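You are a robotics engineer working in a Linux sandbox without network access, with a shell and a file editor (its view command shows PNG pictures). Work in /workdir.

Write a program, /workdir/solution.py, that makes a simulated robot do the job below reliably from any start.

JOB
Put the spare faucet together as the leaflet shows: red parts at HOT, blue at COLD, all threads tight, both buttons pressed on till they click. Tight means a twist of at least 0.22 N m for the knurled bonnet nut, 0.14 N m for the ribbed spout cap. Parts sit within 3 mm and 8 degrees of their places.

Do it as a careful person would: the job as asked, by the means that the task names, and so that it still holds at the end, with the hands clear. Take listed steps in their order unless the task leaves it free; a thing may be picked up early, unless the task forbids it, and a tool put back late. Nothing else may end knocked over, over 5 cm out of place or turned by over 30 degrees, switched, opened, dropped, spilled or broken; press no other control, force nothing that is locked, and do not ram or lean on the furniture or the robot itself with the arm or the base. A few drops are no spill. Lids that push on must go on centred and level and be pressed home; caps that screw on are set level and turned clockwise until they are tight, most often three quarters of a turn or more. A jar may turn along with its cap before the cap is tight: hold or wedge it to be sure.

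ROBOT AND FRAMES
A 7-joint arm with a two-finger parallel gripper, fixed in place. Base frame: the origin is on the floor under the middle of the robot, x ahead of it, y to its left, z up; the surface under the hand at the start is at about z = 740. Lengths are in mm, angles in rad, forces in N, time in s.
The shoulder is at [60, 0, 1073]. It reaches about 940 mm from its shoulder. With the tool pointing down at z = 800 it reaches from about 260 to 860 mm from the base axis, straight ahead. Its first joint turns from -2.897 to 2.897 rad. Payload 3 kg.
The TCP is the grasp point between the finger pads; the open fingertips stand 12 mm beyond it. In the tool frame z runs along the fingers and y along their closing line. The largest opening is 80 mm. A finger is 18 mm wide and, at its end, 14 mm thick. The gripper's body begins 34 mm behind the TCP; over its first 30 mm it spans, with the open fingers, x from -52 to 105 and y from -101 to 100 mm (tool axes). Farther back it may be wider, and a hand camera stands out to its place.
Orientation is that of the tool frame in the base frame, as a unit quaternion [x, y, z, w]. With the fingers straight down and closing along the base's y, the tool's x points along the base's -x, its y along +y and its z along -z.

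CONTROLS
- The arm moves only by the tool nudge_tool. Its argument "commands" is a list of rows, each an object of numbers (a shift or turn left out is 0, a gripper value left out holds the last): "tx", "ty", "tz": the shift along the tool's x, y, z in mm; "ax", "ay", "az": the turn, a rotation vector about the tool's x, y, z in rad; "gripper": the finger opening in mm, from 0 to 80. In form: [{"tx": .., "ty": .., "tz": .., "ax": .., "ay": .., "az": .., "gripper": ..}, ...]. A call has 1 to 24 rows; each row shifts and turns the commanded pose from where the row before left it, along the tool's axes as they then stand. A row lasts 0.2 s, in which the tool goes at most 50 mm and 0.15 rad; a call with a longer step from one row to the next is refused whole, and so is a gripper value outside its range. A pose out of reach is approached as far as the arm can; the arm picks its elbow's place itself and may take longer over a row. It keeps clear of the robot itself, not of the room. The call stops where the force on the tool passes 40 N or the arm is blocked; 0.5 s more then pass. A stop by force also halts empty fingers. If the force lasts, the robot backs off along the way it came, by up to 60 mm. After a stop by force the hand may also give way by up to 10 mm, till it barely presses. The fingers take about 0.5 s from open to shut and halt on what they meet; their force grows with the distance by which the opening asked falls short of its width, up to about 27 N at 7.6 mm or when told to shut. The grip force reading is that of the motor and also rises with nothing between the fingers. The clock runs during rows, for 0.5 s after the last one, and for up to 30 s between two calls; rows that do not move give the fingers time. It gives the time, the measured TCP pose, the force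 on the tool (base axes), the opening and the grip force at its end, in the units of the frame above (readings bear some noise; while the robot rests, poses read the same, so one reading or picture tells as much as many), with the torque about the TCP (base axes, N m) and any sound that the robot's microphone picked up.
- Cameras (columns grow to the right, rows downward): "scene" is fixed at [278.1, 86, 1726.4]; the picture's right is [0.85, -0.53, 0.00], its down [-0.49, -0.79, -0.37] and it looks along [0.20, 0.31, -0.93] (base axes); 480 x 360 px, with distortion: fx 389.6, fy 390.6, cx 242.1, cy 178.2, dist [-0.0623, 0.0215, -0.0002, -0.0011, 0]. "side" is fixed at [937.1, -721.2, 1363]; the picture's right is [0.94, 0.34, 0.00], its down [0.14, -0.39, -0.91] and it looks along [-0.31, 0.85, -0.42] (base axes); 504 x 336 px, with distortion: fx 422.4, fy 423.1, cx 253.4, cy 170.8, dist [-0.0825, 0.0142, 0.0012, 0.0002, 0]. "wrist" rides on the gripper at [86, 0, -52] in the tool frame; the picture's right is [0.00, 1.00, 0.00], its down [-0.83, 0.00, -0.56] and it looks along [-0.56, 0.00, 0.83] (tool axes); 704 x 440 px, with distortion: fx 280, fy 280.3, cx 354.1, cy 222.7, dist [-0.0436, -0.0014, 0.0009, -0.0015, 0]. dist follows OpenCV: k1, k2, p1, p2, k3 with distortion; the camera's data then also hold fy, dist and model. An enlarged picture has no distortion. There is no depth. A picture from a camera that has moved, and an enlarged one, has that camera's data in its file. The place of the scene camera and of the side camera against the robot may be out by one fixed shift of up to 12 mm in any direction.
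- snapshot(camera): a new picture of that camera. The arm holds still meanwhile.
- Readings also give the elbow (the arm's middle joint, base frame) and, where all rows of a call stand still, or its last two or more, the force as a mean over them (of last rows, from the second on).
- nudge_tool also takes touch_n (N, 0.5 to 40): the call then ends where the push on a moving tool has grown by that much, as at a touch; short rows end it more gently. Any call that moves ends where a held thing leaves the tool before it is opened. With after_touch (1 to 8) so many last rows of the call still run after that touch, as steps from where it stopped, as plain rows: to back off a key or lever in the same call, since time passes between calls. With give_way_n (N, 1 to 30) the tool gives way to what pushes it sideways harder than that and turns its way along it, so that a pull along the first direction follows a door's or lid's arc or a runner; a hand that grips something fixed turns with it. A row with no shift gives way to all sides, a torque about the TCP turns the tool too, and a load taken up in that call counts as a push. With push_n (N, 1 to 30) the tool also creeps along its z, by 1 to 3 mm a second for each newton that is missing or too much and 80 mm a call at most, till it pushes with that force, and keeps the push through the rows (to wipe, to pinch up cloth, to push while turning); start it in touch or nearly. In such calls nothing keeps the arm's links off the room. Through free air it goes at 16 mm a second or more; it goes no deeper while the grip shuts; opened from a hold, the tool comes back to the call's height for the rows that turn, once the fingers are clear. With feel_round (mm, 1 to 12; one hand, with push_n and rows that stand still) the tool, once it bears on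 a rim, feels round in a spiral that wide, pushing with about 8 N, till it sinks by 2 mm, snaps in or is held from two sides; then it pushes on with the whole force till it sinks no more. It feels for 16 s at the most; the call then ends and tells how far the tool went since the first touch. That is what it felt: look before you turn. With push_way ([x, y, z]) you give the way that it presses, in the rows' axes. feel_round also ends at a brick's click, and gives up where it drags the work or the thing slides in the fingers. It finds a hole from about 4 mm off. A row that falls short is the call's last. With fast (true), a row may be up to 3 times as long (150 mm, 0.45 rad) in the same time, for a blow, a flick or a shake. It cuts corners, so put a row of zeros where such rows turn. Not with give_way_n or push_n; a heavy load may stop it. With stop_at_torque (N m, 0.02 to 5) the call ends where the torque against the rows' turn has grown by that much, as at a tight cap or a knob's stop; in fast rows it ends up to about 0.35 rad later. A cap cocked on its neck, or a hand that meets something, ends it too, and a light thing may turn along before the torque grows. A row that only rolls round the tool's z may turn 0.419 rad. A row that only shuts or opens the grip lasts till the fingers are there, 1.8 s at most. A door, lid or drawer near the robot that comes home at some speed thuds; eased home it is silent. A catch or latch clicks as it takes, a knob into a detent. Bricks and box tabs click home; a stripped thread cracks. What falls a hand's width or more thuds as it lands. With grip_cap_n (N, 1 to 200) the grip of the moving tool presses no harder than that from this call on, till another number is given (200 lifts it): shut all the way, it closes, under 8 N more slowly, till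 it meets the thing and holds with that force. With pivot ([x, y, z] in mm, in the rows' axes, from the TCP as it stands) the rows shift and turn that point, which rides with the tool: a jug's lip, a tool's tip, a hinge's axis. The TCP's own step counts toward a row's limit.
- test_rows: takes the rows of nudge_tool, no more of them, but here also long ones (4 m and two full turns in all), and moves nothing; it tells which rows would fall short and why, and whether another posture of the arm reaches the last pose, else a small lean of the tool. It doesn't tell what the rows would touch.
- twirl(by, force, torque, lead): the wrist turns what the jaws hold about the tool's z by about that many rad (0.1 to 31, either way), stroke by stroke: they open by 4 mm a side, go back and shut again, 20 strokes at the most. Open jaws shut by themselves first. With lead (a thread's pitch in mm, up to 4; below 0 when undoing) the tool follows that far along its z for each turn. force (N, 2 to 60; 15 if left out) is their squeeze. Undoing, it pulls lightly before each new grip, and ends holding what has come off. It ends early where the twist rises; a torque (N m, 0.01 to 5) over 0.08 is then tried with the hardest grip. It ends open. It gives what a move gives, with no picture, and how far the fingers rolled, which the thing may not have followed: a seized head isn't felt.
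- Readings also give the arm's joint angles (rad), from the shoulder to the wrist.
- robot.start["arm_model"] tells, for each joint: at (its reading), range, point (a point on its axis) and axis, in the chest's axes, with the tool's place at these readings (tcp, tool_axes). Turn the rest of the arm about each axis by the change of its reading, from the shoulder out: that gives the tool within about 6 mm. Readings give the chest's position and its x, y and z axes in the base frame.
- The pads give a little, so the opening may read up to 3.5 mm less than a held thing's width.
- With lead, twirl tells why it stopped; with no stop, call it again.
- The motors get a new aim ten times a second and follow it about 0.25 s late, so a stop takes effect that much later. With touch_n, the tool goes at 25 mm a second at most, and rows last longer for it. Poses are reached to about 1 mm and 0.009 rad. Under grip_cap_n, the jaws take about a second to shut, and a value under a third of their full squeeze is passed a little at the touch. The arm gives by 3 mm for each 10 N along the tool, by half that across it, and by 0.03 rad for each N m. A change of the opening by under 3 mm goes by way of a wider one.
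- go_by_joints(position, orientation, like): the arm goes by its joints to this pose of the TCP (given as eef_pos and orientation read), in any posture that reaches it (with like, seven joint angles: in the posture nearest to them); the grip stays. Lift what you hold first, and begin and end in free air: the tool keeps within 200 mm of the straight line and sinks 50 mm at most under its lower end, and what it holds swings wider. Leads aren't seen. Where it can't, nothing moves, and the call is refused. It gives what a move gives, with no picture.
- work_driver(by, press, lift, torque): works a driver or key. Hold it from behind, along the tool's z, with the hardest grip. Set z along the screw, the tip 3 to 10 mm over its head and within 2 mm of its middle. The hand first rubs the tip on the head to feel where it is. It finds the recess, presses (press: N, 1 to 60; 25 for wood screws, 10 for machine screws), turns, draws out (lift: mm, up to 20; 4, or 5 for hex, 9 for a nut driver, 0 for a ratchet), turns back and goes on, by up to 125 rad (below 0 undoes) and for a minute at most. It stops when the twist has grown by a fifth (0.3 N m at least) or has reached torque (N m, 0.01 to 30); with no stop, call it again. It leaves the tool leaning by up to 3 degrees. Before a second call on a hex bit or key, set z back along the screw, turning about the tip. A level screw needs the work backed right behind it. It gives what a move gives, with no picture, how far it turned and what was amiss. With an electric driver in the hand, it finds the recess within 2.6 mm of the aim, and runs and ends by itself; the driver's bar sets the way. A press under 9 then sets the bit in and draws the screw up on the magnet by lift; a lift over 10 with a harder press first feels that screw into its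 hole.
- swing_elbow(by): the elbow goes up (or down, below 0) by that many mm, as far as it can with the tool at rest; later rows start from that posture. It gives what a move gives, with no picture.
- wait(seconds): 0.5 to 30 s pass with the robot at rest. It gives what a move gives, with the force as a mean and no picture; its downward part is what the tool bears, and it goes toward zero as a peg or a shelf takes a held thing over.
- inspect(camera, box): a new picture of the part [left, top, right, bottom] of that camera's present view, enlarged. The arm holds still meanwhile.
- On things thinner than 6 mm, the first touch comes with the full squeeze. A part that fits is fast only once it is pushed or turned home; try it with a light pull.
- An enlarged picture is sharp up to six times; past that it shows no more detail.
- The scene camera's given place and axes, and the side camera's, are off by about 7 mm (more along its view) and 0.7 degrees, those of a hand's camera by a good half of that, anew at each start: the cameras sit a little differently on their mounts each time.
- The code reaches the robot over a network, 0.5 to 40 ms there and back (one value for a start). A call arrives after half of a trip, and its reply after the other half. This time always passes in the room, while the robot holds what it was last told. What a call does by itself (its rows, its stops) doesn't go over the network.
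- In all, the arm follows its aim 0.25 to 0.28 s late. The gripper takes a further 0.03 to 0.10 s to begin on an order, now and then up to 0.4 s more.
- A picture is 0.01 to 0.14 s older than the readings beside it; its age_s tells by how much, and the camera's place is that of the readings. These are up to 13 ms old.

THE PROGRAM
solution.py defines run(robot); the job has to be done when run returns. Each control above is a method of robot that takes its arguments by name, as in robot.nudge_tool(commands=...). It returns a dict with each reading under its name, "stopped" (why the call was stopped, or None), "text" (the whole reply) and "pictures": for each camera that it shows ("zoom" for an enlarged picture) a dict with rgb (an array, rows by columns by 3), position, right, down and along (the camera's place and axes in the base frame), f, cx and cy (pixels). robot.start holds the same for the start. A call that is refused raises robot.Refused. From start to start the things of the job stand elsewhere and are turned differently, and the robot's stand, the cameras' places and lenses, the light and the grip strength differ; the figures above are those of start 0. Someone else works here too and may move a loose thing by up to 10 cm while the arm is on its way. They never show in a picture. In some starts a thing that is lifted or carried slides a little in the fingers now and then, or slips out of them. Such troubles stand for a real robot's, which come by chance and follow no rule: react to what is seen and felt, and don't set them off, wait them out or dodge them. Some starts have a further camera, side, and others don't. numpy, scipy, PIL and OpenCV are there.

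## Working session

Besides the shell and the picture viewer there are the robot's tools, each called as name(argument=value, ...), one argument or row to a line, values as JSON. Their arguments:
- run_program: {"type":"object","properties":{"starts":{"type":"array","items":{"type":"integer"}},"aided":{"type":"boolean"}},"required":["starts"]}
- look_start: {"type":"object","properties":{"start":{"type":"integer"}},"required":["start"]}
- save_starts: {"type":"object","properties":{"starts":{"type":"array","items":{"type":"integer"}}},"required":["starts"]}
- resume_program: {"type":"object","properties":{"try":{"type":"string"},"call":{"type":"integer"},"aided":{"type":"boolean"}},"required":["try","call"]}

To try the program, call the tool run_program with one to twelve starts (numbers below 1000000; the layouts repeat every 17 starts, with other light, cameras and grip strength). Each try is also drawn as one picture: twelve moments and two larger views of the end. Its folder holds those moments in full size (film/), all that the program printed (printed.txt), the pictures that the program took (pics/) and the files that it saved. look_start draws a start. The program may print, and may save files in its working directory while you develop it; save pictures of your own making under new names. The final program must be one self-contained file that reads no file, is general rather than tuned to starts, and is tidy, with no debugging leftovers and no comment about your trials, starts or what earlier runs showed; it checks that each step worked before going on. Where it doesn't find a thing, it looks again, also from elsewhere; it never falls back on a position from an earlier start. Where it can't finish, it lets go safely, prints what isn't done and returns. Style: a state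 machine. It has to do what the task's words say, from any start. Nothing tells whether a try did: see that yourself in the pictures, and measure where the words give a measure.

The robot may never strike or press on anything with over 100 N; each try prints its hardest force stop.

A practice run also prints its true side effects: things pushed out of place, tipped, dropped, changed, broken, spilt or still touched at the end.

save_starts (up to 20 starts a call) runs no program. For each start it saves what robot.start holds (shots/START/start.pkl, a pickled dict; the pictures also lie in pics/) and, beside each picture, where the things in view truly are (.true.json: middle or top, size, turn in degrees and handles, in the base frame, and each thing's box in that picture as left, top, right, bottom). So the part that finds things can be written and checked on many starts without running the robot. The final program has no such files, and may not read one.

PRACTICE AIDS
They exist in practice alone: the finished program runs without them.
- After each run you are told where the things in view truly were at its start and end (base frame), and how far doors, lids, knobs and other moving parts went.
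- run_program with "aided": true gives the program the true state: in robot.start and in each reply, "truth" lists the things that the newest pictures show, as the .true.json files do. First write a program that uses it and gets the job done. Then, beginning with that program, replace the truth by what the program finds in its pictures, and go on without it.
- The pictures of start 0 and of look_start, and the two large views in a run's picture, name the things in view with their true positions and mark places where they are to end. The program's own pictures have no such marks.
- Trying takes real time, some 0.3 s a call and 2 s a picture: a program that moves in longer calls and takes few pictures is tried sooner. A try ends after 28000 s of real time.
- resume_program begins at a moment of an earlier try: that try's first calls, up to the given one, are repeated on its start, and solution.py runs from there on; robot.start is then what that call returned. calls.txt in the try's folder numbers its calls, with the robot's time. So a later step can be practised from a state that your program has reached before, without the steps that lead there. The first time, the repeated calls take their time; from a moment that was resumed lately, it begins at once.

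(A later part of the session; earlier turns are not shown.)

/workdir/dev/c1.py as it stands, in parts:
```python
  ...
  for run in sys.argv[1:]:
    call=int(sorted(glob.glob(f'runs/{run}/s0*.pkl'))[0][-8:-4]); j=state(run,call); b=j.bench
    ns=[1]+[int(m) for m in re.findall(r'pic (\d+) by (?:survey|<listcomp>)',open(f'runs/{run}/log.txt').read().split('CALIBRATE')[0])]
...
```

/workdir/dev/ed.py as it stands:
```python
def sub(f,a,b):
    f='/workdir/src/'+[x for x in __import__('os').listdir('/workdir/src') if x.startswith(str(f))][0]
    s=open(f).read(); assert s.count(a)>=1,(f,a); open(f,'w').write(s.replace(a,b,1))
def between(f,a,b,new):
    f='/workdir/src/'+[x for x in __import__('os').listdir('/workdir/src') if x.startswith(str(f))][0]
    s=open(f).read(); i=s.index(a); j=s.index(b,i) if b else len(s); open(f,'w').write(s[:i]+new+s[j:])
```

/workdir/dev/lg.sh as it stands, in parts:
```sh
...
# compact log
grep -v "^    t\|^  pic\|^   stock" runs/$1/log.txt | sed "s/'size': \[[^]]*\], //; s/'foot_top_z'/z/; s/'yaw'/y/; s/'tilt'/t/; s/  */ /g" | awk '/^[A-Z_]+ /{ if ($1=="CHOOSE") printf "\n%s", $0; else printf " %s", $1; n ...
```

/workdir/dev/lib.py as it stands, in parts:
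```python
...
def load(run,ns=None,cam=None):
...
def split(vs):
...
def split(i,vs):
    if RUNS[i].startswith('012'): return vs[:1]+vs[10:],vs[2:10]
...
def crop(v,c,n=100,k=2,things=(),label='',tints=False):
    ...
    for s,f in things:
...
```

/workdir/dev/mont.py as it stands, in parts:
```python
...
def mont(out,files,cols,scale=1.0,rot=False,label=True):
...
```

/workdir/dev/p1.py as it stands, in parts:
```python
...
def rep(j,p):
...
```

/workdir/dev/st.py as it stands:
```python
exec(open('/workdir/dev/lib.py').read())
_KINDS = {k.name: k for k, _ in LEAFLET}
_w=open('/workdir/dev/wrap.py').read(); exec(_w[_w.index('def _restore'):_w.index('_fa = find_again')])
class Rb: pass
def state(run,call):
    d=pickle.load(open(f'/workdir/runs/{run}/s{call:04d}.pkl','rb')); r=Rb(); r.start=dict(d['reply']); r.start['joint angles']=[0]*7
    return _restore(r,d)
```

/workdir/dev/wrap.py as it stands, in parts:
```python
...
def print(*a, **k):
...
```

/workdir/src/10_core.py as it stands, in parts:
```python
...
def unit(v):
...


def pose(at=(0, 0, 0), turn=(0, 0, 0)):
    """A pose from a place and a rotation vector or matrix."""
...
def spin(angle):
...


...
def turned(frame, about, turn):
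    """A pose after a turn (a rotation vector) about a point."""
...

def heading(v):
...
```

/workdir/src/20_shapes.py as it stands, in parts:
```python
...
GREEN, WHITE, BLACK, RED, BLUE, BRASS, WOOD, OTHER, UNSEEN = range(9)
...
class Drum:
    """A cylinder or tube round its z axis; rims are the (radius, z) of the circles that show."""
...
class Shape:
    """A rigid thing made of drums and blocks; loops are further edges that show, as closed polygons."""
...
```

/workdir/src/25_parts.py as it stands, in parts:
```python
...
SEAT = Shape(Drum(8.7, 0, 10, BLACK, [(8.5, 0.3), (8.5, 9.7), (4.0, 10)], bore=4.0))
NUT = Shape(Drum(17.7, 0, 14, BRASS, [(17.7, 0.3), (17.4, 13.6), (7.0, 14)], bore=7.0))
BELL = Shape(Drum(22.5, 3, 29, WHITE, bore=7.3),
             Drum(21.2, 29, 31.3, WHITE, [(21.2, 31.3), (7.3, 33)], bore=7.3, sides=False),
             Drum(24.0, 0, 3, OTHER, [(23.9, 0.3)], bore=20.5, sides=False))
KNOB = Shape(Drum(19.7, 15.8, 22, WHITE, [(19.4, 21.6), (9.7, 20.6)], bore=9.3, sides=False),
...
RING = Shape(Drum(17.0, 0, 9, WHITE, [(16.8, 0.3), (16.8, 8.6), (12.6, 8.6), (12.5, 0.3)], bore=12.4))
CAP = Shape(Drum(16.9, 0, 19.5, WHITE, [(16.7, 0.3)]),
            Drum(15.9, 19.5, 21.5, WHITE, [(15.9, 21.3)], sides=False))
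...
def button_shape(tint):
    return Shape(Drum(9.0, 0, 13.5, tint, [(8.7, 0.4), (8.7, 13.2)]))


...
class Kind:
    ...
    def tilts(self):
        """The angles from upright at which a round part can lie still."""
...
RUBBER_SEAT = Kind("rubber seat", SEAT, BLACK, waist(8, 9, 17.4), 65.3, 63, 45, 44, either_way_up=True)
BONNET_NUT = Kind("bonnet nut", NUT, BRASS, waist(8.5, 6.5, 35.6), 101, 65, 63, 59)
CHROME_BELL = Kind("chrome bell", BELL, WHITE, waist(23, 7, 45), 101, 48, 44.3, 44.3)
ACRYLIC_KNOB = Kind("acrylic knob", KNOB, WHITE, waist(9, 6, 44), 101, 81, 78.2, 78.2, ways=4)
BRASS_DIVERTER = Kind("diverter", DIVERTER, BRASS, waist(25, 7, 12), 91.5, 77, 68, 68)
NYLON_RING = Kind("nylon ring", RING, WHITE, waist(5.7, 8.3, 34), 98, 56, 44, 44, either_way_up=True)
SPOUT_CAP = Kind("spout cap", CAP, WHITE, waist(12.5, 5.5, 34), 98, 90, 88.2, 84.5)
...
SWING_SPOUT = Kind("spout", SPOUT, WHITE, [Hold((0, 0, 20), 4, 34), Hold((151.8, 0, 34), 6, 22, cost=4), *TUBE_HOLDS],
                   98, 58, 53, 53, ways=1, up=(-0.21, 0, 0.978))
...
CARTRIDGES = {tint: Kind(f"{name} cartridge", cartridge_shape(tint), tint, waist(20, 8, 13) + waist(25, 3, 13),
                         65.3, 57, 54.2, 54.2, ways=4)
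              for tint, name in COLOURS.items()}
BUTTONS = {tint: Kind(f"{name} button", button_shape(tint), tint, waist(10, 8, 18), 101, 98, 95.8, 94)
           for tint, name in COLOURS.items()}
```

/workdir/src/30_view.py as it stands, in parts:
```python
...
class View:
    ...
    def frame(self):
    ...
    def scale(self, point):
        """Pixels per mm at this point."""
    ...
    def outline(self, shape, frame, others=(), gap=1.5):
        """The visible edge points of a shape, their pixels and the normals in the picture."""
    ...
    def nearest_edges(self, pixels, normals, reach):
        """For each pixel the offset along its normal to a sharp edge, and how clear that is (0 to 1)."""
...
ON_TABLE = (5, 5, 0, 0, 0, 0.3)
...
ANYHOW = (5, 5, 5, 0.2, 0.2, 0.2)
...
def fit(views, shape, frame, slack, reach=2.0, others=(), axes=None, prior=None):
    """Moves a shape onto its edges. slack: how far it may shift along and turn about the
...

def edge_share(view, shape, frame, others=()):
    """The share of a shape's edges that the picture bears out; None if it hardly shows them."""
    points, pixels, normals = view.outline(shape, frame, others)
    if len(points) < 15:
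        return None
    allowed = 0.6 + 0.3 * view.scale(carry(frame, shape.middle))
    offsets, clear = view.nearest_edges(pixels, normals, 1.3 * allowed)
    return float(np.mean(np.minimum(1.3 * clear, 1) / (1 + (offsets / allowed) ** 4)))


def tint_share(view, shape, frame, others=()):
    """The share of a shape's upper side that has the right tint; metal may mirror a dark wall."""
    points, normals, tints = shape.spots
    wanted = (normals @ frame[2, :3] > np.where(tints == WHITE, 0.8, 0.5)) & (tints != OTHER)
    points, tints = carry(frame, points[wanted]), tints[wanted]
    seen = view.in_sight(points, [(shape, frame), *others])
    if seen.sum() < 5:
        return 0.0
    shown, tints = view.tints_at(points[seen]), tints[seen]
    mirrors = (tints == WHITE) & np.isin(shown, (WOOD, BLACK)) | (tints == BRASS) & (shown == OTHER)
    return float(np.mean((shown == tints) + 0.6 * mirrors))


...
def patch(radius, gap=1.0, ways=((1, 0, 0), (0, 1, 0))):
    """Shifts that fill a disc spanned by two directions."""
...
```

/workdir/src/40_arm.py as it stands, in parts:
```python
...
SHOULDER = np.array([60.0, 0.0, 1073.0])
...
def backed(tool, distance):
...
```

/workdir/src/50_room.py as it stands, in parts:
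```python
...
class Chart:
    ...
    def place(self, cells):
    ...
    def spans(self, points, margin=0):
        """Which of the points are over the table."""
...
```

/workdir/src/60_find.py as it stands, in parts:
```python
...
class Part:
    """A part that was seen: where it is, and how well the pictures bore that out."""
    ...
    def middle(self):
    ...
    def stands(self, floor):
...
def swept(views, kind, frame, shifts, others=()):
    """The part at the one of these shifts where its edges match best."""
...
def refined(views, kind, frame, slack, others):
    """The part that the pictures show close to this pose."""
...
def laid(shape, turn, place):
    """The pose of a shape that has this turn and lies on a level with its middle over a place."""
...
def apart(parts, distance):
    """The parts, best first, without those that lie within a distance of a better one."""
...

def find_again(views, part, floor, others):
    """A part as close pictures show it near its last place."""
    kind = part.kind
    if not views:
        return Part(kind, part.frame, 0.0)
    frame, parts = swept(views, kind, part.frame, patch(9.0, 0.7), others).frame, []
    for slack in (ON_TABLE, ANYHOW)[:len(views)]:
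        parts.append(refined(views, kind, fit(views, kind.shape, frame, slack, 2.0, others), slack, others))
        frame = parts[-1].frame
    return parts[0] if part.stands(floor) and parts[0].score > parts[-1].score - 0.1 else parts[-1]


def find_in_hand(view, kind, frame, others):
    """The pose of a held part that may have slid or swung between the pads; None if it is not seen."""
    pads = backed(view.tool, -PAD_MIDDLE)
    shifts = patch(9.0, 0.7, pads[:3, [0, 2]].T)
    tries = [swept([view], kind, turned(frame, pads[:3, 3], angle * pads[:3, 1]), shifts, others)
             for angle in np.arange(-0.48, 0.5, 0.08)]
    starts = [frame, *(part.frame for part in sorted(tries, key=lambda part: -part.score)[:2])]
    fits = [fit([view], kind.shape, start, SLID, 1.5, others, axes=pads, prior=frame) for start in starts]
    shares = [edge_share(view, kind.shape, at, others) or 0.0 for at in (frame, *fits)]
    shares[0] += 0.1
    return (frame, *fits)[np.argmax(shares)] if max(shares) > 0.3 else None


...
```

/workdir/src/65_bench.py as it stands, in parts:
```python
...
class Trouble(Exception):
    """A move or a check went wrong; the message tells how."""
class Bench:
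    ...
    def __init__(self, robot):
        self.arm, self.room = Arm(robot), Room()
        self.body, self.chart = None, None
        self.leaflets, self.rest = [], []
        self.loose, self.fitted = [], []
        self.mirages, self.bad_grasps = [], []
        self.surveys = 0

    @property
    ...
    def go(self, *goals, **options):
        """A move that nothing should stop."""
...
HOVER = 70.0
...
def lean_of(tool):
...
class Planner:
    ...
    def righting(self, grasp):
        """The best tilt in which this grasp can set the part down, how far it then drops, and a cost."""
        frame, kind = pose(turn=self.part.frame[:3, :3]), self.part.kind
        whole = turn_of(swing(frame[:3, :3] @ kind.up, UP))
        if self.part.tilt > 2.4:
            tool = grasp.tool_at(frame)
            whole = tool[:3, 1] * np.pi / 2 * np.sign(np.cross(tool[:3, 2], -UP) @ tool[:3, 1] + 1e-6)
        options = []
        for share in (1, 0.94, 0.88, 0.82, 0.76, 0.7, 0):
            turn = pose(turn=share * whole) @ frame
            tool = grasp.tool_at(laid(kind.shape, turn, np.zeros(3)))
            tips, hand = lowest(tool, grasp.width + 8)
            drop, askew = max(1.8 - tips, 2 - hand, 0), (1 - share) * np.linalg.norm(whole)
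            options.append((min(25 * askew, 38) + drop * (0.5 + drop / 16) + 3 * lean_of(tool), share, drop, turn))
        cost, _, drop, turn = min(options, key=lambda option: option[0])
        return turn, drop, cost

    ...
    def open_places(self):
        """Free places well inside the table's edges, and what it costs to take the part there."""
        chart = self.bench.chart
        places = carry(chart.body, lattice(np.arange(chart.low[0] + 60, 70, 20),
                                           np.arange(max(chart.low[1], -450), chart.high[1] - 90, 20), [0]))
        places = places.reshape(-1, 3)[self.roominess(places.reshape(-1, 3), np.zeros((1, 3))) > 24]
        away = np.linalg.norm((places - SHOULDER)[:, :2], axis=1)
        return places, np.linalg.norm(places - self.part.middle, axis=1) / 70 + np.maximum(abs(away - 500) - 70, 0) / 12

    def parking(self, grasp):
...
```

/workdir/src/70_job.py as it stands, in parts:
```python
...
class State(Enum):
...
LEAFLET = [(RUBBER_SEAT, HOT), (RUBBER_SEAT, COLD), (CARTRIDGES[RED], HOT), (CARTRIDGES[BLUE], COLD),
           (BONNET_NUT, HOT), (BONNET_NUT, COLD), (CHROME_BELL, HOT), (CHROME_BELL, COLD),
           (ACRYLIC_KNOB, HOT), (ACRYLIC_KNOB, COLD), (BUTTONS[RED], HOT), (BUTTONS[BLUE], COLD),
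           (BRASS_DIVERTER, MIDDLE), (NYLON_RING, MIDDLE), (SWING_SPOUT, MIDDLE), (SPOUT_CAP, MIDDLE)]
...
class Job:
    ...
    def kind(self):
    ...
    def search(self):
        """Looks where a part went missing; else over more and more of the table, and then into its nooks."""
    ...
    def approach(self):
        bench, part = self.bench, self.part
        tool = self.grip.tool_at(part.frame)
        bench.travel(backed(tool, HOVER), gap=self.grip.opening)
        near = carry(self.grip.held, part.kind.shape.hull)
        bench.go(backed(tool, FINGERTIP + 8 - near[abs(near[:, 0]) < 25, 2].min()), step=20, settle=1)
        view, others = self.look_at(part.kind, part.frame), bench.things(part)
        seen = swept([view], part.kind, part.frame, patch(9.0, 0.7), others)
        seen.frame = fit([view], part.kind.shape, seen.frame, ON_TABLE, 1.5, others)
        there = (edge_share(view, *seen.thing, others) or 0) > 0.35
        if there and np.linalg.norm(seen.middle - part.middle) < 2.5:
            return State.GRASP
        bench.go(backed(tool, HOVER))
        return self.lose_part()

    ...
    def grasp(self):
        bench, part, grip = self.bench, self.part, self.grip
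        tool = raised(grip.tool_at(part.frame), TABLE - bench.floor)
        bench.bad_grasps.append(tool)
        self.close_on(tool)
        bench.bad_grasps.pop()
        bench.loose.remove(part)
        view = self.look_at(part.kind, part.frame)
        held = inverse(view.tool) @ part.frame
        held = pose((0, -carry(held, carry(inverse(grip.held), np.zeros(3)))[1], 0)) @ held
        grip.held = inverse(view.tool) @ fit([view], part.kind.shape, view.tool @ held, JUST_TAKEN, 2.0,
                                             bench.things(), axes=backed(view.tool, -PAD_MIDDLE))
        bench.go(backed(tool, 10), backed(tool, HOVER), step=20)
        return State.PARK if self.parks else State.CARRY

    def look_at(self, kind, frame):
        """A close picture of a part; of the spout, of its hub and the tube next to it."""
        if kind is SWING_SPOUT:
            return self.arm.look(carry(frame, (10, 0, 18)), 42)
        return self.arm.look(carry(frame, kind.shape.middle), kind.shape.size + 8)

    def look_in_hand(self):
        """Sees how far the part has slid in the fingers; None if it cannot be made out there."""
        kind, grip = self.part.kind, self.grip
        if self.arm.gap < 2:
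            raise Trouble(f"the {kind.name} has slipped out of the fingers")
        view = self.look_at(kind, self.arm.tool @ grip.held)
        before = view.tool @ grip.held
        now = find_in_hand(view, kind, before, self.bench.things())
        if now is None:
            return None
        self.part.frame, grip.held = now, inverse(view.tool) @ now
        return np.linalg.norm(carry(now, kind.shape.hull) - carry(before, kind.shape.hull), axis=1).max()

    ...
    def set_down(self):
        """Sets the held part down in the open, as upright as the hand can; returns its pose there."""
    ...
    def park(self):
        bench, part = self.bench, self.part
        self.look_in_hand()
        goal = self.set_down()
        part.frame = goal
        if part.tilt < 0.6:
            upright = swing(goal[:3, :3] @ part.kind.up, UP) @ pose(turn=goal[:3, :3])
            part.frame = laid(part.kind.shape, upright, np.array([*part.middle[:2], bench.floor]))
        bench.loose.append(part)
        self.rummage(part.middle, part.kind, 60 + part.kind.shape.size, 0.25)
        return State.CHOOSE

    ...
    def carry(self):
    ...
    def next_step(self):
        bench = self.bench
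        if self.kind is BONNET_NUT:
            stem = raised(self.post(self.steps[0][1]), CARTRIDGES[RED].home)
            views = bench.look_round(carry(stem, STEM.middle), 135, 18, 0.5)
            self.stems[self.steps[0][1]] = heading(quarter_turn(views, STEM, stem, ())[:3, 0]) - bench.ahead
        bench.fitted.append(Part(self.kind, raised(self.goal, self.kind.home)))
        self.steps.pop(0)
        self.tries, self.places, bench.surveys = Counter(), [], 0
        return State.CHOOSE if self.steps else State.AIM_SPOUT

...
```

```bash
cd /workdir && for s in 3 6 14 9; do echo == $s; sed -n '/!! flip/,$p' runs/026_start$s/log.txt | grep -v "^    t\|^   stock\|body\|cpu" | sed "s/'size': \[[^]]*\], //; s/'foot_top_z'/z/; s/rubber seat call/c/; s/ by look_round//; s/ by look_at/a/; s/  */ /g" | tr '\n' ' ' | sed 's/LOCATE/\nLOC/g; s/!! flip/\n!! flip/g; s/!! Not.*//; s/ pic //g' | cut -c1-520; echo; done
```

```text
== 3

!! flip chrome bell 
LOC c59 29 30 31  again chrome bell [-0.16 -0.12 -0.03] 0.89  => part chrome bell [ 689.84 -213.14 740.15] yaw-0.6 tilt0.4 h-0.0 score 0.89 TRUE d[-0.19 -0.24 -1.2 ] {'yaw': 34.0, 'tilt': 0, z: [740.0, 773.0]} PLAN c65  => held [ 0.04 -0. 30. ] [-0. -0. -1.] 59 parks APPROACH c65 32a GRASP c68 33a  => held [-0.15 0.19 29.52] [-0.01 -0. -1. ] 59 parks PARK c73 34a  inhand [0. 0. 0.] [0. 0. 0.] 0.64 -> 0.64 35 36 
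LOC c85 37 38  again chrome bell [-3.08 -0.04 -0.1 ] 0.28  => part chrome bell [ 185.87 -227.58 764.5 ] yaw44.7 tilt93.6 h24.3 score 0.43 TRUE d[0.76 1.43 0.52] {'yaw': 134.0, 'tilt': 94, z: [729.0, 797.0]} 39 40 
!! flip diverter 
LOC c96 41 42  again diverter [0.19 0.08 0.26] 0.84  => part diverter [750.77 -17.24 740.45] yaw-0.0 tilt0.5 h0.3 score 0.84 TRUE d[-0.14 -0.13 0.45] {'yaw': -139.0, 'tilt': 0, z: [740.0, 770.0]} PLAN c100  => held [-22.12 0. 25.95] [ 0.76 -0. -0.65] 26 parks APPROACH c100 43a GRASP c103 44a  => held [-21.64 -0.17 26.68] [ 0.76 0. -0.65] 26 parks PARK c109 45a  inhand [0. 0. 0.] [0. 0. 0.] 0.84 -> 0.84 46 47 48 
LOC c122 49 50 51  again diverter [-0.08 -0.12 -0.07] 0.82  => part diverter [ 412.14 -448.42 746.01] yaw-81.0 tilt90.7 h5.8 score 0.82 TRUE d[ 0.07 0.43 -0.17] {'yaw': -172.0, 'tilt': 90, z: [738.0, 754.0]} PLAN c128  => held [-24.67 0. 10.66] [ 1. -0. -0.08] 26 parks APPROACH c128 52a GRASP c131 53a  => held [-25.15 0.17 10.47] [ 1. -0. -0.08] 26 parks PARK c137 54a  inhand [0. 0. 0.] [0. 0. 0.] 0.83 -> 0.83 55 56 57 58 59 60 WITHDRAW c156 

== 6

!! flip acrylic knob 
LOC c60 29 30 31  again acrylic knob [ 0.22 -0.02 0.02] 0.80  => part acrylic knob [ 367.27 -393.94 740.5 ] yaw-0.9 tilt0.3 h0.0 score 0.80 TRUE d[0.22 0.09 0.5 ] {'yaw': 89.0, 'tilt': 0, z: [740.0, 762.0]} PLAN c66  => held [-9.68 0. 14.45] [ 0.75 0. -0.66] 58 parks APPROACH c66 32a !! not found again 33 34 35 
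!! flip blue button 
LOC c76 36 37 38  again blue button [ 0.25 -0.55 -0.97] 0.81  => part blue button [ 16.58 -763.05 739.51] yaw0.0 tilt1.8 h-1.0 score 0.81 TRUE d[ 0.45 -0.21 -0.74] {'yaw': -76.0, 'tilt': 0, z: [740.0, 754.0]} PLAN c82  => held [-11.12 0. 17.26] [ 0.77 0. -0.63] 32 parks APPROACH c82 39a GRASP c86 40a  => held [-11.1 0.1 17.04] [ 0.77 0. -0.64] 32 parks PARK c94 41a  inhand [0.6 0.01 0.61] [0. 0.04 0. ] 0.71 -> 0.88 42 43 44 
LOC c108 45 46 47  again blue button [ 0.18 -0.12 -0.35] 0.76  => part blue button [ 11.55 -452.18 749.35] yaw-22.9 tilt90.8 h8.9 score 0.76 TRUE d[ 0.33 -0.56 0.26] {'yaw': -113.0, 'tilt': 90, z: [736.0, 762.0]} PLAN c115  => held [-8.7 0. 0.31] [0.65 0. 0.76] 32 parks APPROACH c115 48a GRASP c118 49a  => held [-8.52 -0.02 -0.14] [0.65 0. 0.76] 32 parks PARK c123 50a  inhand [-0.25 0.01 0.21] [-0. 0.1 0. ] 0.64 -> 0.76 51 52 53 54 55 56 WITHDRAW c145 

== 14

!! flip spout cap 
LOC c56 29 30 31  again spout cap [-0.18 0.06 0.31] 0.93  => part spout cap [428.86 612.65 740.79] yaw-0.5 tilt0.3 h0.3 score 0.93 TRUE d[-0.13 -0.4 0.54] {'yaw': 145.0, 'tilt': 0, z: [740.0, 763.0]} PLAN c62  => held [ 1.17 -0. 17.95] [-0.09 0. -1. ] 48 parks APPROACH c62 32a GRASP c66 33a  => held [ 0.97 -0.13 17.64] [-0.09 -0. -1. ] 48 parks PARK c72 34a  inhand [0. 0. 0.] [0. 0. 0.] 0.85 -> 0.85 35 36 37 
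LOC c84 38 39 40  again spout cap [ 0.07 -0.12 0.25] 0.91  => part spout cap [422.86 387.35 762.66] yaw-178.9 tilt179.9 h22.2 score 0.91 TRUE d[-0.16 0.35 0.91] {'yaw': 179.0, 'tilt': 180, z: [740.0, 763.0]} PLAN c90  => held [ 0.02 0. -7. ] [-0. -0. 1.] 48 parks APPROACH c90 41a 42 43 44 
!! flip red cartridge 
LOC c100 45 46 47  again red cartridge [-0.15 0.05 0.45] 0.82  => part red cartridge [556.04 395.98 740.94] yaw17.1 tilt0.5 h0.4 score 0.82 TRUE d[ 0.17 -0.16 1.18] {'yaw': 17.0, 'tilt': 0, z: [740.0, 787.0]} PLAN c106  => held [14.78 0. 26.67] [-0.62 0. -0.78] 27 parks APPROACH c106 48a GRASP c111 49a  => held [14.31 -0.27 26.71] [-0.61 0.01 -0.79] 27 parks PARK c117 50a  inhand [0. 0. 0.] [0. 0. 0.] 0.84 -> 0.84 51 52 53 54 55 56 WITHDRAW c136 

== 9

!! flip bonnet nut 
LOC c60 29 30 31  again bonnet nut [-0.19 0.18 -0.29] 0.92  => part bonnet nut [705.01 180.16 740.41] yaw1.7 tilt0.8 h-0.3 score 0.92 TRUE d[0.06 0.07 0.41] {'yaw': -65.0, 'tilt': 0, z: [740.0, 754.0]} PLAN c66  => held [ 0.08 -0. 15. ] [-0.01 -0. -1. ] 49.6 parks APPROACH c66 32a !! not found again 33 34 35 
!! flip red button 
LOC c77 36 37 38  again red button [-0.36 0.22 -1.21] 0.84  => part red button [345.15 386.74 739.5 ] yaw0.1 tilt2.7 h-1.2 score 0.84 TRUE d[ 0.24 -0.57 -0.75] {'yaw': 168.0, 'tilt': 0, z: [740.0, 754.0]} PLAN c86  => held [ 7.37 -0. 20.1 ] [-0.51 0. -0.86] 32 parks APPROACH c86 39a 40 41 42 WITHDRAW c99 
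```

```bash
cd /workdir && cat dev/show.py; python3 dev/show.py 026_start3 35-40 55 58 cols=4 w=320 && cp view/a.png view/b1.png && python3 dev/show.py 026_start6 45 50 54 55 cols=4 w=320 && cp view/a.png view/b2.png && python3 dev/show.py 026_start14 38 39 51 54 cols=4 w=320 && cp view/a.png view/b3.png && python3 dev/show.py 026_start9 36 37 38 39 cols=4 w=320 && python3 -c "
import cv2,numpy as np
cv2.imwrite('view/a.png',np.vstack([cv2.imread(f'view/{n}.png') for n in ('b1','b2','b3','a')]))"
```

```text
exec(open('/workdir/dev/lib.py').read())
KINDS={k.name:k for k,_ in LEAFLET}
def show(items,cols=4,w=440,tints=False,out='view/a.png',over=True):
    ims=[]
    for run,ns in items:
        notes=pickle.load(open(f'runs/{run}/notes.pkl','rb')) if os.path.exists(f'runs/{run}/notes.pkl') else {}
        for v in load(run,ns):
            im=bgr(v)
            if v.number in notes and over: im=draw(v,[(KINDS[notes[v.number][0]].shape,notes[v.number][1])])
            for im in [im]+[PAL[v.tints]]*tints:
                im=cv2.resize(im,(w,w*440//704),interpolation=cv2.INTER_AREA); cv2.putText(im,f'{run} {v.number}',(2,12),0,.45,(0,255,255)); ims.append(im)
    mont(out,ims,cols)
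if __name__=='__main__' and sys.argv[0].endswith('show.py'):
    items=[]; o={}
    for a in sys.argv[1:]:
        if '=' in a: o[a.split('=')[0]]=int(a.split('=')[1])
        elif '_' in a: items.append((a,[]))
        elif '-' in a: items[-1][1].extend(range(int(a.split('-')[0]),int(a.split('-')[1])+1))
        else: items[-1][1].append(int(a))
    show(items,**o)
```

View /workdir/view/a.png

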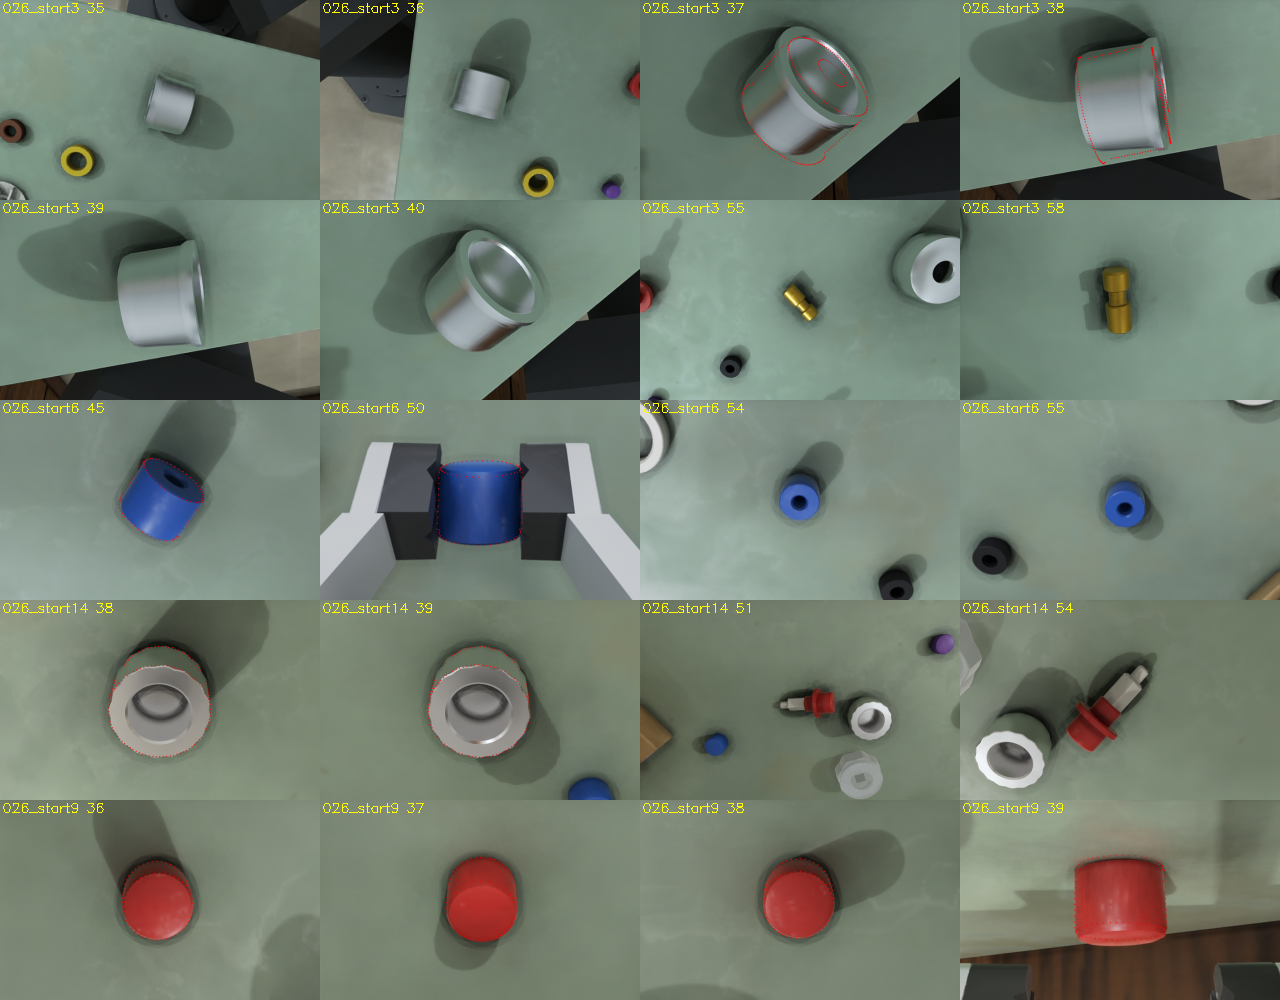

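```bash
cd /workdir && python3 - <<'E'
exec(open('dev/ed.py').read())
sub(25,"[(17.7, 0.3), (17.4, 13.6), (7.0, 14)]","[(17.7, 0.3), (17.4, 13.6), (7.0, 14), (14.4, 0)]")
sub(25,"[(23.9, 0.3)], bore=20.5","[(23.9, 0.3), (20.5, 0)], bore=20.5")
sub(25,"WHITE, [(16.7, 0.3)])","WHITE, [(16.7, 0.3), (11.2, 0)])")
sub(25,"[(8.7, 0.4), (8.7, 13.2)]","[(8.7, 0.4), (8.7, 13.2), (3.4, 0)]")
between(30,"def edge_share(","def tint_share(",'''def edge_marks(view, shape, frame, others):
    """For each edge point of a shape that should show, how well the picture bears it out (0 to 1)."""
    points, pixels, normals = view.outline(shape, frame, others)
    if len(points) < 15:
        return np.zeros(0)
    allowed = 0.6 + 0.3 * view.scale(carry(frame, shape.middle))
    offsets, clear = view.nearest_edges(pixels, normals, 1.3 * allowed)
    return np.minimum(1.3 * clear, 1) / (1 + (offsets / allowed) ** 4)


def edge_share(view, shape, frame, others=()):
    """The share of a shape's edges that the picture bears out; None if it hardly shows them."""
    marks = edge_marks(view, shape, frame, others)
    return float(marks.mean()) if len(marks) else None


def evidence(views, shape, frame, others):
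    """The edges that are borne out, less those that are missing; for telling two poses apart."""
    return sum((edge_marks(view, shape, frame, others) - 0.4).sum() for view in views)


''')
E
cat > dev/r1.py <<'E'
exec(open('/workdir/dev/lib.py').read())
KINDS={k.name:k for k,_ in LEAFLET}
def endfor(kind,frame): return frame@pose(kind.shape.middle,(np.pi,0,0))@pose(-kind.shape.middle)
for run,ns,flip in (('025_start5',[78,79,80],1),('026_start14',[38,39,40],0),('026_start6',[45,46,47],0)):
    notes=pickle.load(open(f'runs/{run}/notes.pkl','rb')); vs=load(run,ns); k,f=notes[ns[0]]; k=KINDS[k]
    if flip: f=endfor(k,f)
    f=fit(vs,k.shape,f,ANYHOW,1.5)
    r0=[r for r,z in k.shape.pieces[0].rims if z==0][0]
    for z in (0,0.5): print(k.name,z,[(round(r,1),round(np.mean([edge_share(v,Shape(Drum(0.1,0,0.1,rims=[(r,z)]*2,sides=False)),f) or 0 for v in vs]),2)) for r in np.arange(r0-1,r0+1.1,.25)])
E
python3 dev/r1.py | sed 's/np.float64//g; s/[()]//g'
```

```text
bonnet nut 0 [13.4, 0.63, 13.6, 0.8, 13.9, 0.9, 14.2, 0.74, 14.4, 0.7, 14.6, 0.8, 14.9, 0.8, 15.2, 0.56, 15.4, 0.27]
bonnet nut 0.5 [13.4, 0.48, 13.6, 0.72, 13.9, 0.91, 14.2, 0.88, 14.4, 0.78, 14.6, 0.67, 14.9, 0.67, 15.2, 0.55, 15.4, 0.38]
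spout cap 0 [10.2, 0.79, 10.4, 0.81, 10.7, 0.59, 11.0, 0.73, 11.2, 0.88, 11.4, 0.75, 11.7, 0.32, 12.0, 0.08, 12.2, 0.01]
spout cap 0.5 [10.2, 0.87, 10.4, 0.91, 10.7, 0.67, 11.0, 0.6, 11.2, 0.77, 11.4, 0.64, 11.7, 0.42, 12.0, 0.2, 12.2, 0.06]
blue button 0 [2.4, 0.08, 2.6, 0.1, 2.9, 0.13, 3.2, 0.2, 3.4, 0.26, 3.6, 0.27, 3.9, 0.27, 4.2, 0.24, 4.4, 0.17]
blue button 0.5 [2.4, 0.29, 2.6, 0.29, 2.9, 0.29, 3.2, 0.25, 3.4, 0.17, 3.6, 0.14, 3.9, 0.1, 4.2, 0.11, 4.4, 0.11]
```

```bash
cd /workdir && python3 - <<'E'
exec(open('dev/ed.py').read())
sub(25,"(14.4, 0)]","(14.0, 0.3)]")
sub(25,"(11.2, 0)]","(11.15, 0)]")
between(60,"def find_again(","def find_in_hand(",'''def settled(views, part, floor, others):
    """A part as close pictures show it near its last place."""
    kind = part.kind
    frame, parts = swept(views, kind, part.frame, patch(9.0, 0.7), others).frame, []
    for slack in (ON_TABLE, ANYHOW)[:len(views)]:
        parts.append(refined(views, kind, fit(views, kind.shape, frame, slack, 2.0, others), slack, others))
        frame = parts[-1].frame
    return parts[0] if part.stands(floor) and parts[0].score > parts[-1].score - 0.1 else parts[-1]


def find_again(views, part, floor, others):
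    """The same, but the part may turn out to be the other way round than it seemed from afar."""
    kind = part.kind
    if not views:
        return Part(kind, part.frame, 0.0)
    parts = [settled(views, part, floor, others)]
    if not kind.either_way_up and kind is not SWING_SPOUT:
        over = turned(parts[0].frame, parts[0].middle, np.pi * parts[0].frame[:3, 0])
        parts.append(settled(views, Part(kind, over), floor, others))
    return max(parts, key=lambda part: evidence(views, *part.thing, others) + 3 * np.cos(part.tilt))


''')
E
cat > dev/r2.py <<'E'
exec(open('/workdir/dev/lib.py').read())
KINDS={k.name:k for k,_ in LEAFLET}
from collections import defaultdict
R=defaultdict(list)
def both(vs,k,f):
    a=settled(vs,Part(k,f),740.2,[]); b=settled(vs,Part(k,turned(a.frame,a.middle,np.pi*a.frame[:3,0])),740.2,[])
    return a,b,evidence(vs,*a.thing,[])-evidence(vs,*b.thing,[])
if __name__=='__main__':
  for run in sys.argv[1:]:
    notes=pickle.load(open(f'runs/{run}/notes.pkl','rb')); t=open(f'runs/{run}/log.txt').read()
    for blk in re.findall(r'LOCATE.*?again',t,re.S):
        ns=[int(n) for n in re.findall(r'pic (\d+) by look_round',blk)]
        if not ns or ns[0] not in notes: continue
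        k,f=notes[ns[0]]; k=KINDS[k]
        if k.either_way_up or k is SWING_SPOUT: continue
        a,b,d=both(load(run,ns),k,f)
        R[k.name.split()[-1]].append(f'{d:.0f}'+(f'({run[2:3]}/{run[9:]}:{ns[0]} t{a.tilt:.1f} {a.score:.2f}/{b.score:.2f})' if d<8 or a.tilt>.3 else ''))
  for k,v in R.items(): print(k,*v)
E
python3 dev/r2.py 026_start3 026_start6 026_start14 026_start9 025_start5 025_start0 025_start10 025_start12 025_start16 019_start7 019_start8 019_start9 019_start11 020_start1 020_start4 020_start13
```

```text
bell 269 -52(6/3:37 t1.6 0.37/0.50) 253 244 241 221 250 250 318 133 237 273 240 231 166 253 262 132 276 262 266 280 267 259 248
diverter 44 66(6/3:49 t1.6 0.82/0.62) 24 34 23 24 32 33 27 23 23 21 28
knob 282 279 316 75 248 251 280 250 242 278 282 256 279 245 241 -6(9/9:155 t1.9 0.30/0.32) 254 278 235 150 260 287 299 292 260 123 154 268
button 14 9(6/6:45 t1.6 0.75/0.71) 15 4(5/0:118 t0.0 0.74/0.66) -1(5/0:126 t0.0 0.74/0.68) -2(5/10:109 t0.0 0.70/0.66) 16 7(5/12:157 t0.0 0.74/0.64) 17 9 1(5/16:150 t0.0 0.70/0.64) 1(9/7:117 t0.0 0.74/0.68) -0(9/7:125 t0.0 0.71/0.66) 1(9/8:130 t0.0 0.72/0.65) -1(9/8:138 t0.0 0.73/0.67) -1(9/9:187 t0.0 0.76/0.69) 1(9/9:195 t0.0 0.72/0.65) 5(9/11:128 t0.0 0.71/0.62) 6(9/11:136 t0.0 0.75/0.66) 4(0/1:120 t0.0 0.70/0.63) -2(0/1:128 t0.0 0.70/0.65) 9 2(0/4:116 t0.0 0.74/0.67) 15 -3(0/13:147 t0.0 0.69/0.65)
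cap 146 119(6/14:38 t3.1 0.89/0.69) 83 162 135 102 134 130 147 143 19 133 137 90
cartridge 181 165 156 168 110 172 176 165 167 152 162 154 176 168 181 180 164 153 114 158 154 163 170 184 185 165 112
nut 144 138 135 -116(5/5:78 t0.0 0.80/0.91) -123(5/5:89 t0.0 0.79/0.92) -113(5/5:100 t0.0 0.81/0.92) -121(5/5:111 t0.0 0.79/0.92) -123(5/5:119 t0.0 0.78/0.91) -116(5/5:130 t0.0 0.81/0.92) 142 131 159 143 140 144 131 147 96 145 143 129 147 144 130 135 153 148 151 148 63 117 142 140 134
```

```bash
cd /workdir && cat > dev/r3.py <<'E'
exec(open('/workdir/dev/lib.py').read())
KINDS={k.name:k for k,_ in LEAFLET}
S=[]
for run in '025_start0 025_start10 025_start12 019_start7 019_start8 020_start1'.split():
    notes=pickle.load(open(f'runs/{run}/notes.pkl','rb')); t=open(f'runs/{run}/log.txt').read()
    floor=float(re.search(r'body \[(.*?)\]',t)[1].split()[2])
    for blk in re.findall(r'LOCATE.*?again',t,re.S):
        ns=[int(n) for n in re.findall(r'pic (\d+) by look_round',blk)]
        if ns and ns[0] in notes and 'button' in notes[ns[0]][0]:
            k,f=notes[ns[0]]; vs=load(run,ns); f=fit(vs,KINDS[k].shape,f,(5,5,5,0,0,0),1.5); S.append((vs,pose((*carry(f,(0,0,7))[:2],floor)))); print(round(f[2,3]-floor,1),end=' ')
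def sh(r,z,S):
    s=Shape(Drum(9.0,0,13,rims=[(r,z)]*2,sides=False))
    return np.mean([edge_share(v,s,f) or 0 for vs,f in S for v in vs])
print()
for z in (11,11.5,12,12.5,13,13.5,0,.4,.8): print(z,np.array([sh(r,z,S) for r in (8.4,8.6,8.8,9,9.2)]))
vs=load('026_start6',[54,55,56]); k=BUTTONS[BLUE]
f=settled(vs,Part(k,pose((67,-466,753.5),(np.pi,0,0))),740,[]).frame; print(f[:3,3],f[:3,2])
for z in (-.5,0,.5): print(z,np.array([sh(r,z,[(vs,f)]) for r in np.arange(2.8,4.3,.2)]))
mont('view/a.png',[crop(v,f[:3,3],130,3,[(k.shape,f)]) for v in vs],3)
E
python3 dev/r3.py
```

```text
-0.7 -0.7 -0.9 -0.5 -0.4 -0.7 -0.8 -0.8 -0.9 -0.8 -0.9 -1.1 
11 [0.23 0.3  0.41 0.54 0.6 ]
11.5 [0.34 0.39 0.51 0.61 0.6 ]
12 [0.52 0.56 0.62 0.63 0.52]
12.5 [0.8  0.74 0.64 0.54 0.4 ]
13 [0.95 0.86 0.61 0.42 0.38]
13.5 [0.92 0.83 0.61 0.46 0.44]
0 [0.27 0.6  0.87 0.93 0.79]
0.4 [0.18 0.43 0.77 0.92 0.88]
0.8 [0.16 0.32 0.62 0.87 0.91]
[  66.7 -466.4  754.6] [ 0.03 -0.01 -1.  ]
-0.5 [0.42 0.46 0.59 0.76 0.85 0.83 0.64 0.42]
0 [0.56 0.56 0.62 0.8  0.86 0.82 0.66 0.42]
0.5 [0.65 0.81 0.77 0.79 0.79 0.69 0.61 0.44]
```

View /workdir/view/a.png

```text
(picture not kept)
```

```bash
cd /workdir && python3 - <<'E'
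exec(open('dev/ed.py').read())
s=open('src/25_parts.py').read()
if '(8.95, 0.2)' not in s:
    sub(25,"[(8.7, 0.4), (8.7, 13.2), (3.4, 0)]","[(8.95, 0.2), (8.35, 13.2), (3.75, 0), (3.1, 0.4)]")
E
python3 dev/r2.py 026_start6 026_start9 025_start0 025_start10 025_start12 025_start16 019_start7 019_start8 019_start9 020_start1 020_start13 | grep button
python3 - <<'E'
import sys; sys.argv=['x']
src=open('/workdir/dev/r2.py').read(); exec(src)
vs=load('026_start6',[54,55,56]); a,b,d=both(vs,BUTTONS[BLUE],pose((67,-466,740))); print('flipped button',a.score,b.score,d)
vs=load('026_start3',[39,40]); n=pickle.load(open('runs/026_start3/notes.pkl','rb'))[37][1]
for k in range(2):
    a,b,d=both(vs,CHROME_BELL,n); print('bell',a.score,b.score,d,b.tilt,b.middle); n=b.frame
E
grep -h -A200 "^PRESS" runs/025_*/log.txt | grep "=> part.*button" | grep -o "h9[0-9.]* score [0-9.]*" | tr '\n' ';'
```

```text
button 76 41(6/6:45 t1.6 0.83/0.66) 70 79 76 78 73 73 73 77 76 79 76 80 74 72 68 76 71 74 66
flipped button 0.7138927437746974 0.8969488032851078 -63.558120435930576
bell 0.3771658500932306 0.4069531307931573 -3.3707133744938984 1.523142924376363 [ 173.14 -240.58  763.12]
bell 0.41435400807049283 0.3686602167389469 17.38414911206852 1.6057495678273914 [ 175.08 -243.9   763.22]
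h93.8 score 0.74;h95.0 score 0.73;h93.6 score 0.75;h93.5 score 0.74;h94.7 score 0.73;h93.7 score 0.70;h94.3 score 0.69;h93.3 score 0.71;h93.1 score 0.74;h95.0 score 0.73;h95.1 score 0.74;h93.6 score 0.75;
```

```bash
cd /workdir && python3 - <<'E'
exec(open('dev/ed.py').read())
sub(25,"101, 98, 95.8, 94)","101, 98, 96.2, 94.4)")
between(65,"            options.append((min(25 * askew","        cost, _, drop, turn","""            cost = askew * (10 + 120 * askew) if share else min(20 + 20 * self.bench.parkings, 1 + 99 * askew)
            options.append((cost + drop * (0.8 + drop / 8) + 3 * lean_of(tool), share, drop, turn))
""")
sub(65,"        self.surveys = 0\n","        self.surveys = self.parkings = 0\n")
sub(65,'''"""The best tilt in which this grasp can set the part down, how far it then drops, and a cost."""''',
'''"""The best tilt in which this grasp can set the part down, how far it then drops, and a cost.
        Leaving it as it lies costs more each time."""''')
sub(65,"""        away = np.linalg.norm((places - SHOULDER)[:, :2], axis=1)
        return places, np.linalg.norm(places - self.part.middle, axis=1) / 70 + np.maximum(abs(away - 500) - 70, 0) / 12
""","""        stretch = np.maximum(abs(np.linalg.norm((places - SHOULDER)[:, :2], axis=1) - 500) - 70, 0)
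        brink = sum(~chart.spans(places, margin) for margin in (80, 100, 120, 140))
        return places, np.linalg.norm(places - self.part.middle, axis=1) / 70 + stretch / 12 + brink
""")
sub(70,"self.tries, self.places, bench.surveys = Counter(), [], 0","self.tries, self.places, bench.surveys, bench.parkings = Counter(), [], 0, 0")
sub(70,"""        goal = self.set_down()
        part.frame = goal
""","""        part.frame = goal = self.set_down()
        bench.parkings += 1
""")
sub(70,"if there and np.linalg.norm(seen.middle - part.middle) < 2.5:","if there and np.linalg.norm(np.cross(seen.middle - part.middle, unit(part.middle - view.eye))) < 2.2:")
sub(70,"""        bench.go(backed(tool, 10), backed(tool, HOVER), step=20)
        return State.PARK if self.parks else State.CARRY
""","""        bench.go(backed(tool, 10), backed(tool, HOVER), step=20)
        self.check_hold()
        return State.PARK if self.parks else State.CARRY

    def check_hold(self):
        if self.arm.gap < 2:
            raise Trouble(f"the {self.part.kind.name} has slipped out of the fingers")
""")
sub(70,"""        if self.arm.gap < 2:
            raise Trouble(f"the {kind.name} has slipped out of the fingers")
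        view =""","""        self.check_hold()
        view =""")
E
cat > dev/p2.py <<'E'
exec(open('/workdir/dev/p1.py').read())
run=sys.argv[1]; call=int(sorted(glob.glob(f'runs/{run}/s0*.pkl'))[0][-8:-4]); j=state(run,call); b=j.bench
for kind in (RUBBER_SEAT,CARTRIDGES[RED],BONNET_NUT,CHROME_BELL,ACRYLIC_KNOB,BUTTONS[RED],BRASS_DIVERTER,NYLON_RING,SPOUT_CAP):
    p=[p for p in b.loose if p.kind is kind][0]; f0=p.frame; b.parkings=0; j.steps=[(kind,0)]
    p.frame=laid(kind.shape,spin(1.0)@pose(turn=(0,kind.tilts[-1] if kind is not CARTRIDGES[RED] else kind.tilts[-2],0)),np.array([*p.middle[:2],b.floor])); print('--',kind.tilts)
    for k in range(5):
        f=rep(j,p)
        if f is None: break
        t=Part(kind,f).tilt; t2=kind.tilts[abs(kind.tilts-t).argmin()]
        if t2<.1: break
        p.frame=laid(kind.shape,spin(heading(f[:3,2]))@pose(turn=(0,t2,0)),np.array([*Part(kind,f).middle[:2],b.floor])); b.parkings+=1
E
python3 dev/p2.py 026_start14; python3 dev/p1.py 025_start12:$(ls runs/025_start12/s0*.pkl | sed -n 1p | grep -o '[0-9]*.pkl' | cut -c1-4) 2>/dev/null | tail -1
```

```text
-- [0.   1.57]
rubber seat tilt 1.57 pick lean 0.00 twist 2.76 room 10.0; place [ 63. 595. 749.] tilt 1.57 drop 0.0 lean 0.00 twist 2.19 room 10.0 1s
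rubber seat tilt 1.57 pick lean 0.85 twist -0.94 room 10.0; place [194. 583. 743.] tilt 0.19 drop 1.1 lean 0.53 twist -1.14 room 10.0 1s
-- [0.   1.85 3.14]
red cartridge tilt 1.85 pick lean 0.00 twist 3.47 room 0.1; place [459. 372. 757.] tilt 1.85 drop 0.5 lean 0.00 twist 3.00 room 10.0 5s
red cartridge tilt 1.85 pick lean 0.09 twist 3.00 room 1.8; place [431. 372. 757.] tilt 1.85 drop 0.5 lean 0.09 twist 2.97 room 10.0 5s
red cartridge tilt 1.85 pick lean 0.28 twist 2.97 room 1.0; place [514. 351. 748.] tilt 0.44 drop 3.7 lean 1.12 twist 1.53 room 9.5 2s
-- [0.   1.57 3.14]
bonnet nut tilt 3.14 pick lean 0.85 twist 1.84 room 10.0; place [370. 381. 760.] tilt 1.67 drop 1.1 lean 0.62 twist 1.68 room 10.0 2s
bonnet nut tilt 1.57 pick lean 0.57 twist -1.48 room 4.0; place [322. 401. 744.] tilt 0.19 drop 0.4 lean 0.81 twist 0.40 room 8.6 1s
-- [0.   1.64 3.14]
chrome bell tilt 3.14 pick lean 0.47 twist 0.76 room 10.0; place [285. 358. 765.] tilt 1.67 drop 0.0 lean 1.00 twist 3.13 room 9.9 2s
chrome bell tilt 1.64 pick lean 0.47 twist 3.13 room 3.1; place [293. 370. 743.] tilt 0.10 drop 0.6 lean 1.07 twist 3.13 room 10.0 1s
-- [0.   1.57 3.14]Traceback (most recent call last):
  File "/workdir/dev/p2.py", line 7, in <module>
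    f=rep(j,p)
  File "<string>", line 3, in rep
  File "/workdir/src/70_job.py", line 84, in seat
    return self.post(which) @ spin(self.stems[which] if kind is ACRYLIC_KNOB else np.pi)
                                   ~~~~~~~~~~^^^^^^^
KeyError: 0
```

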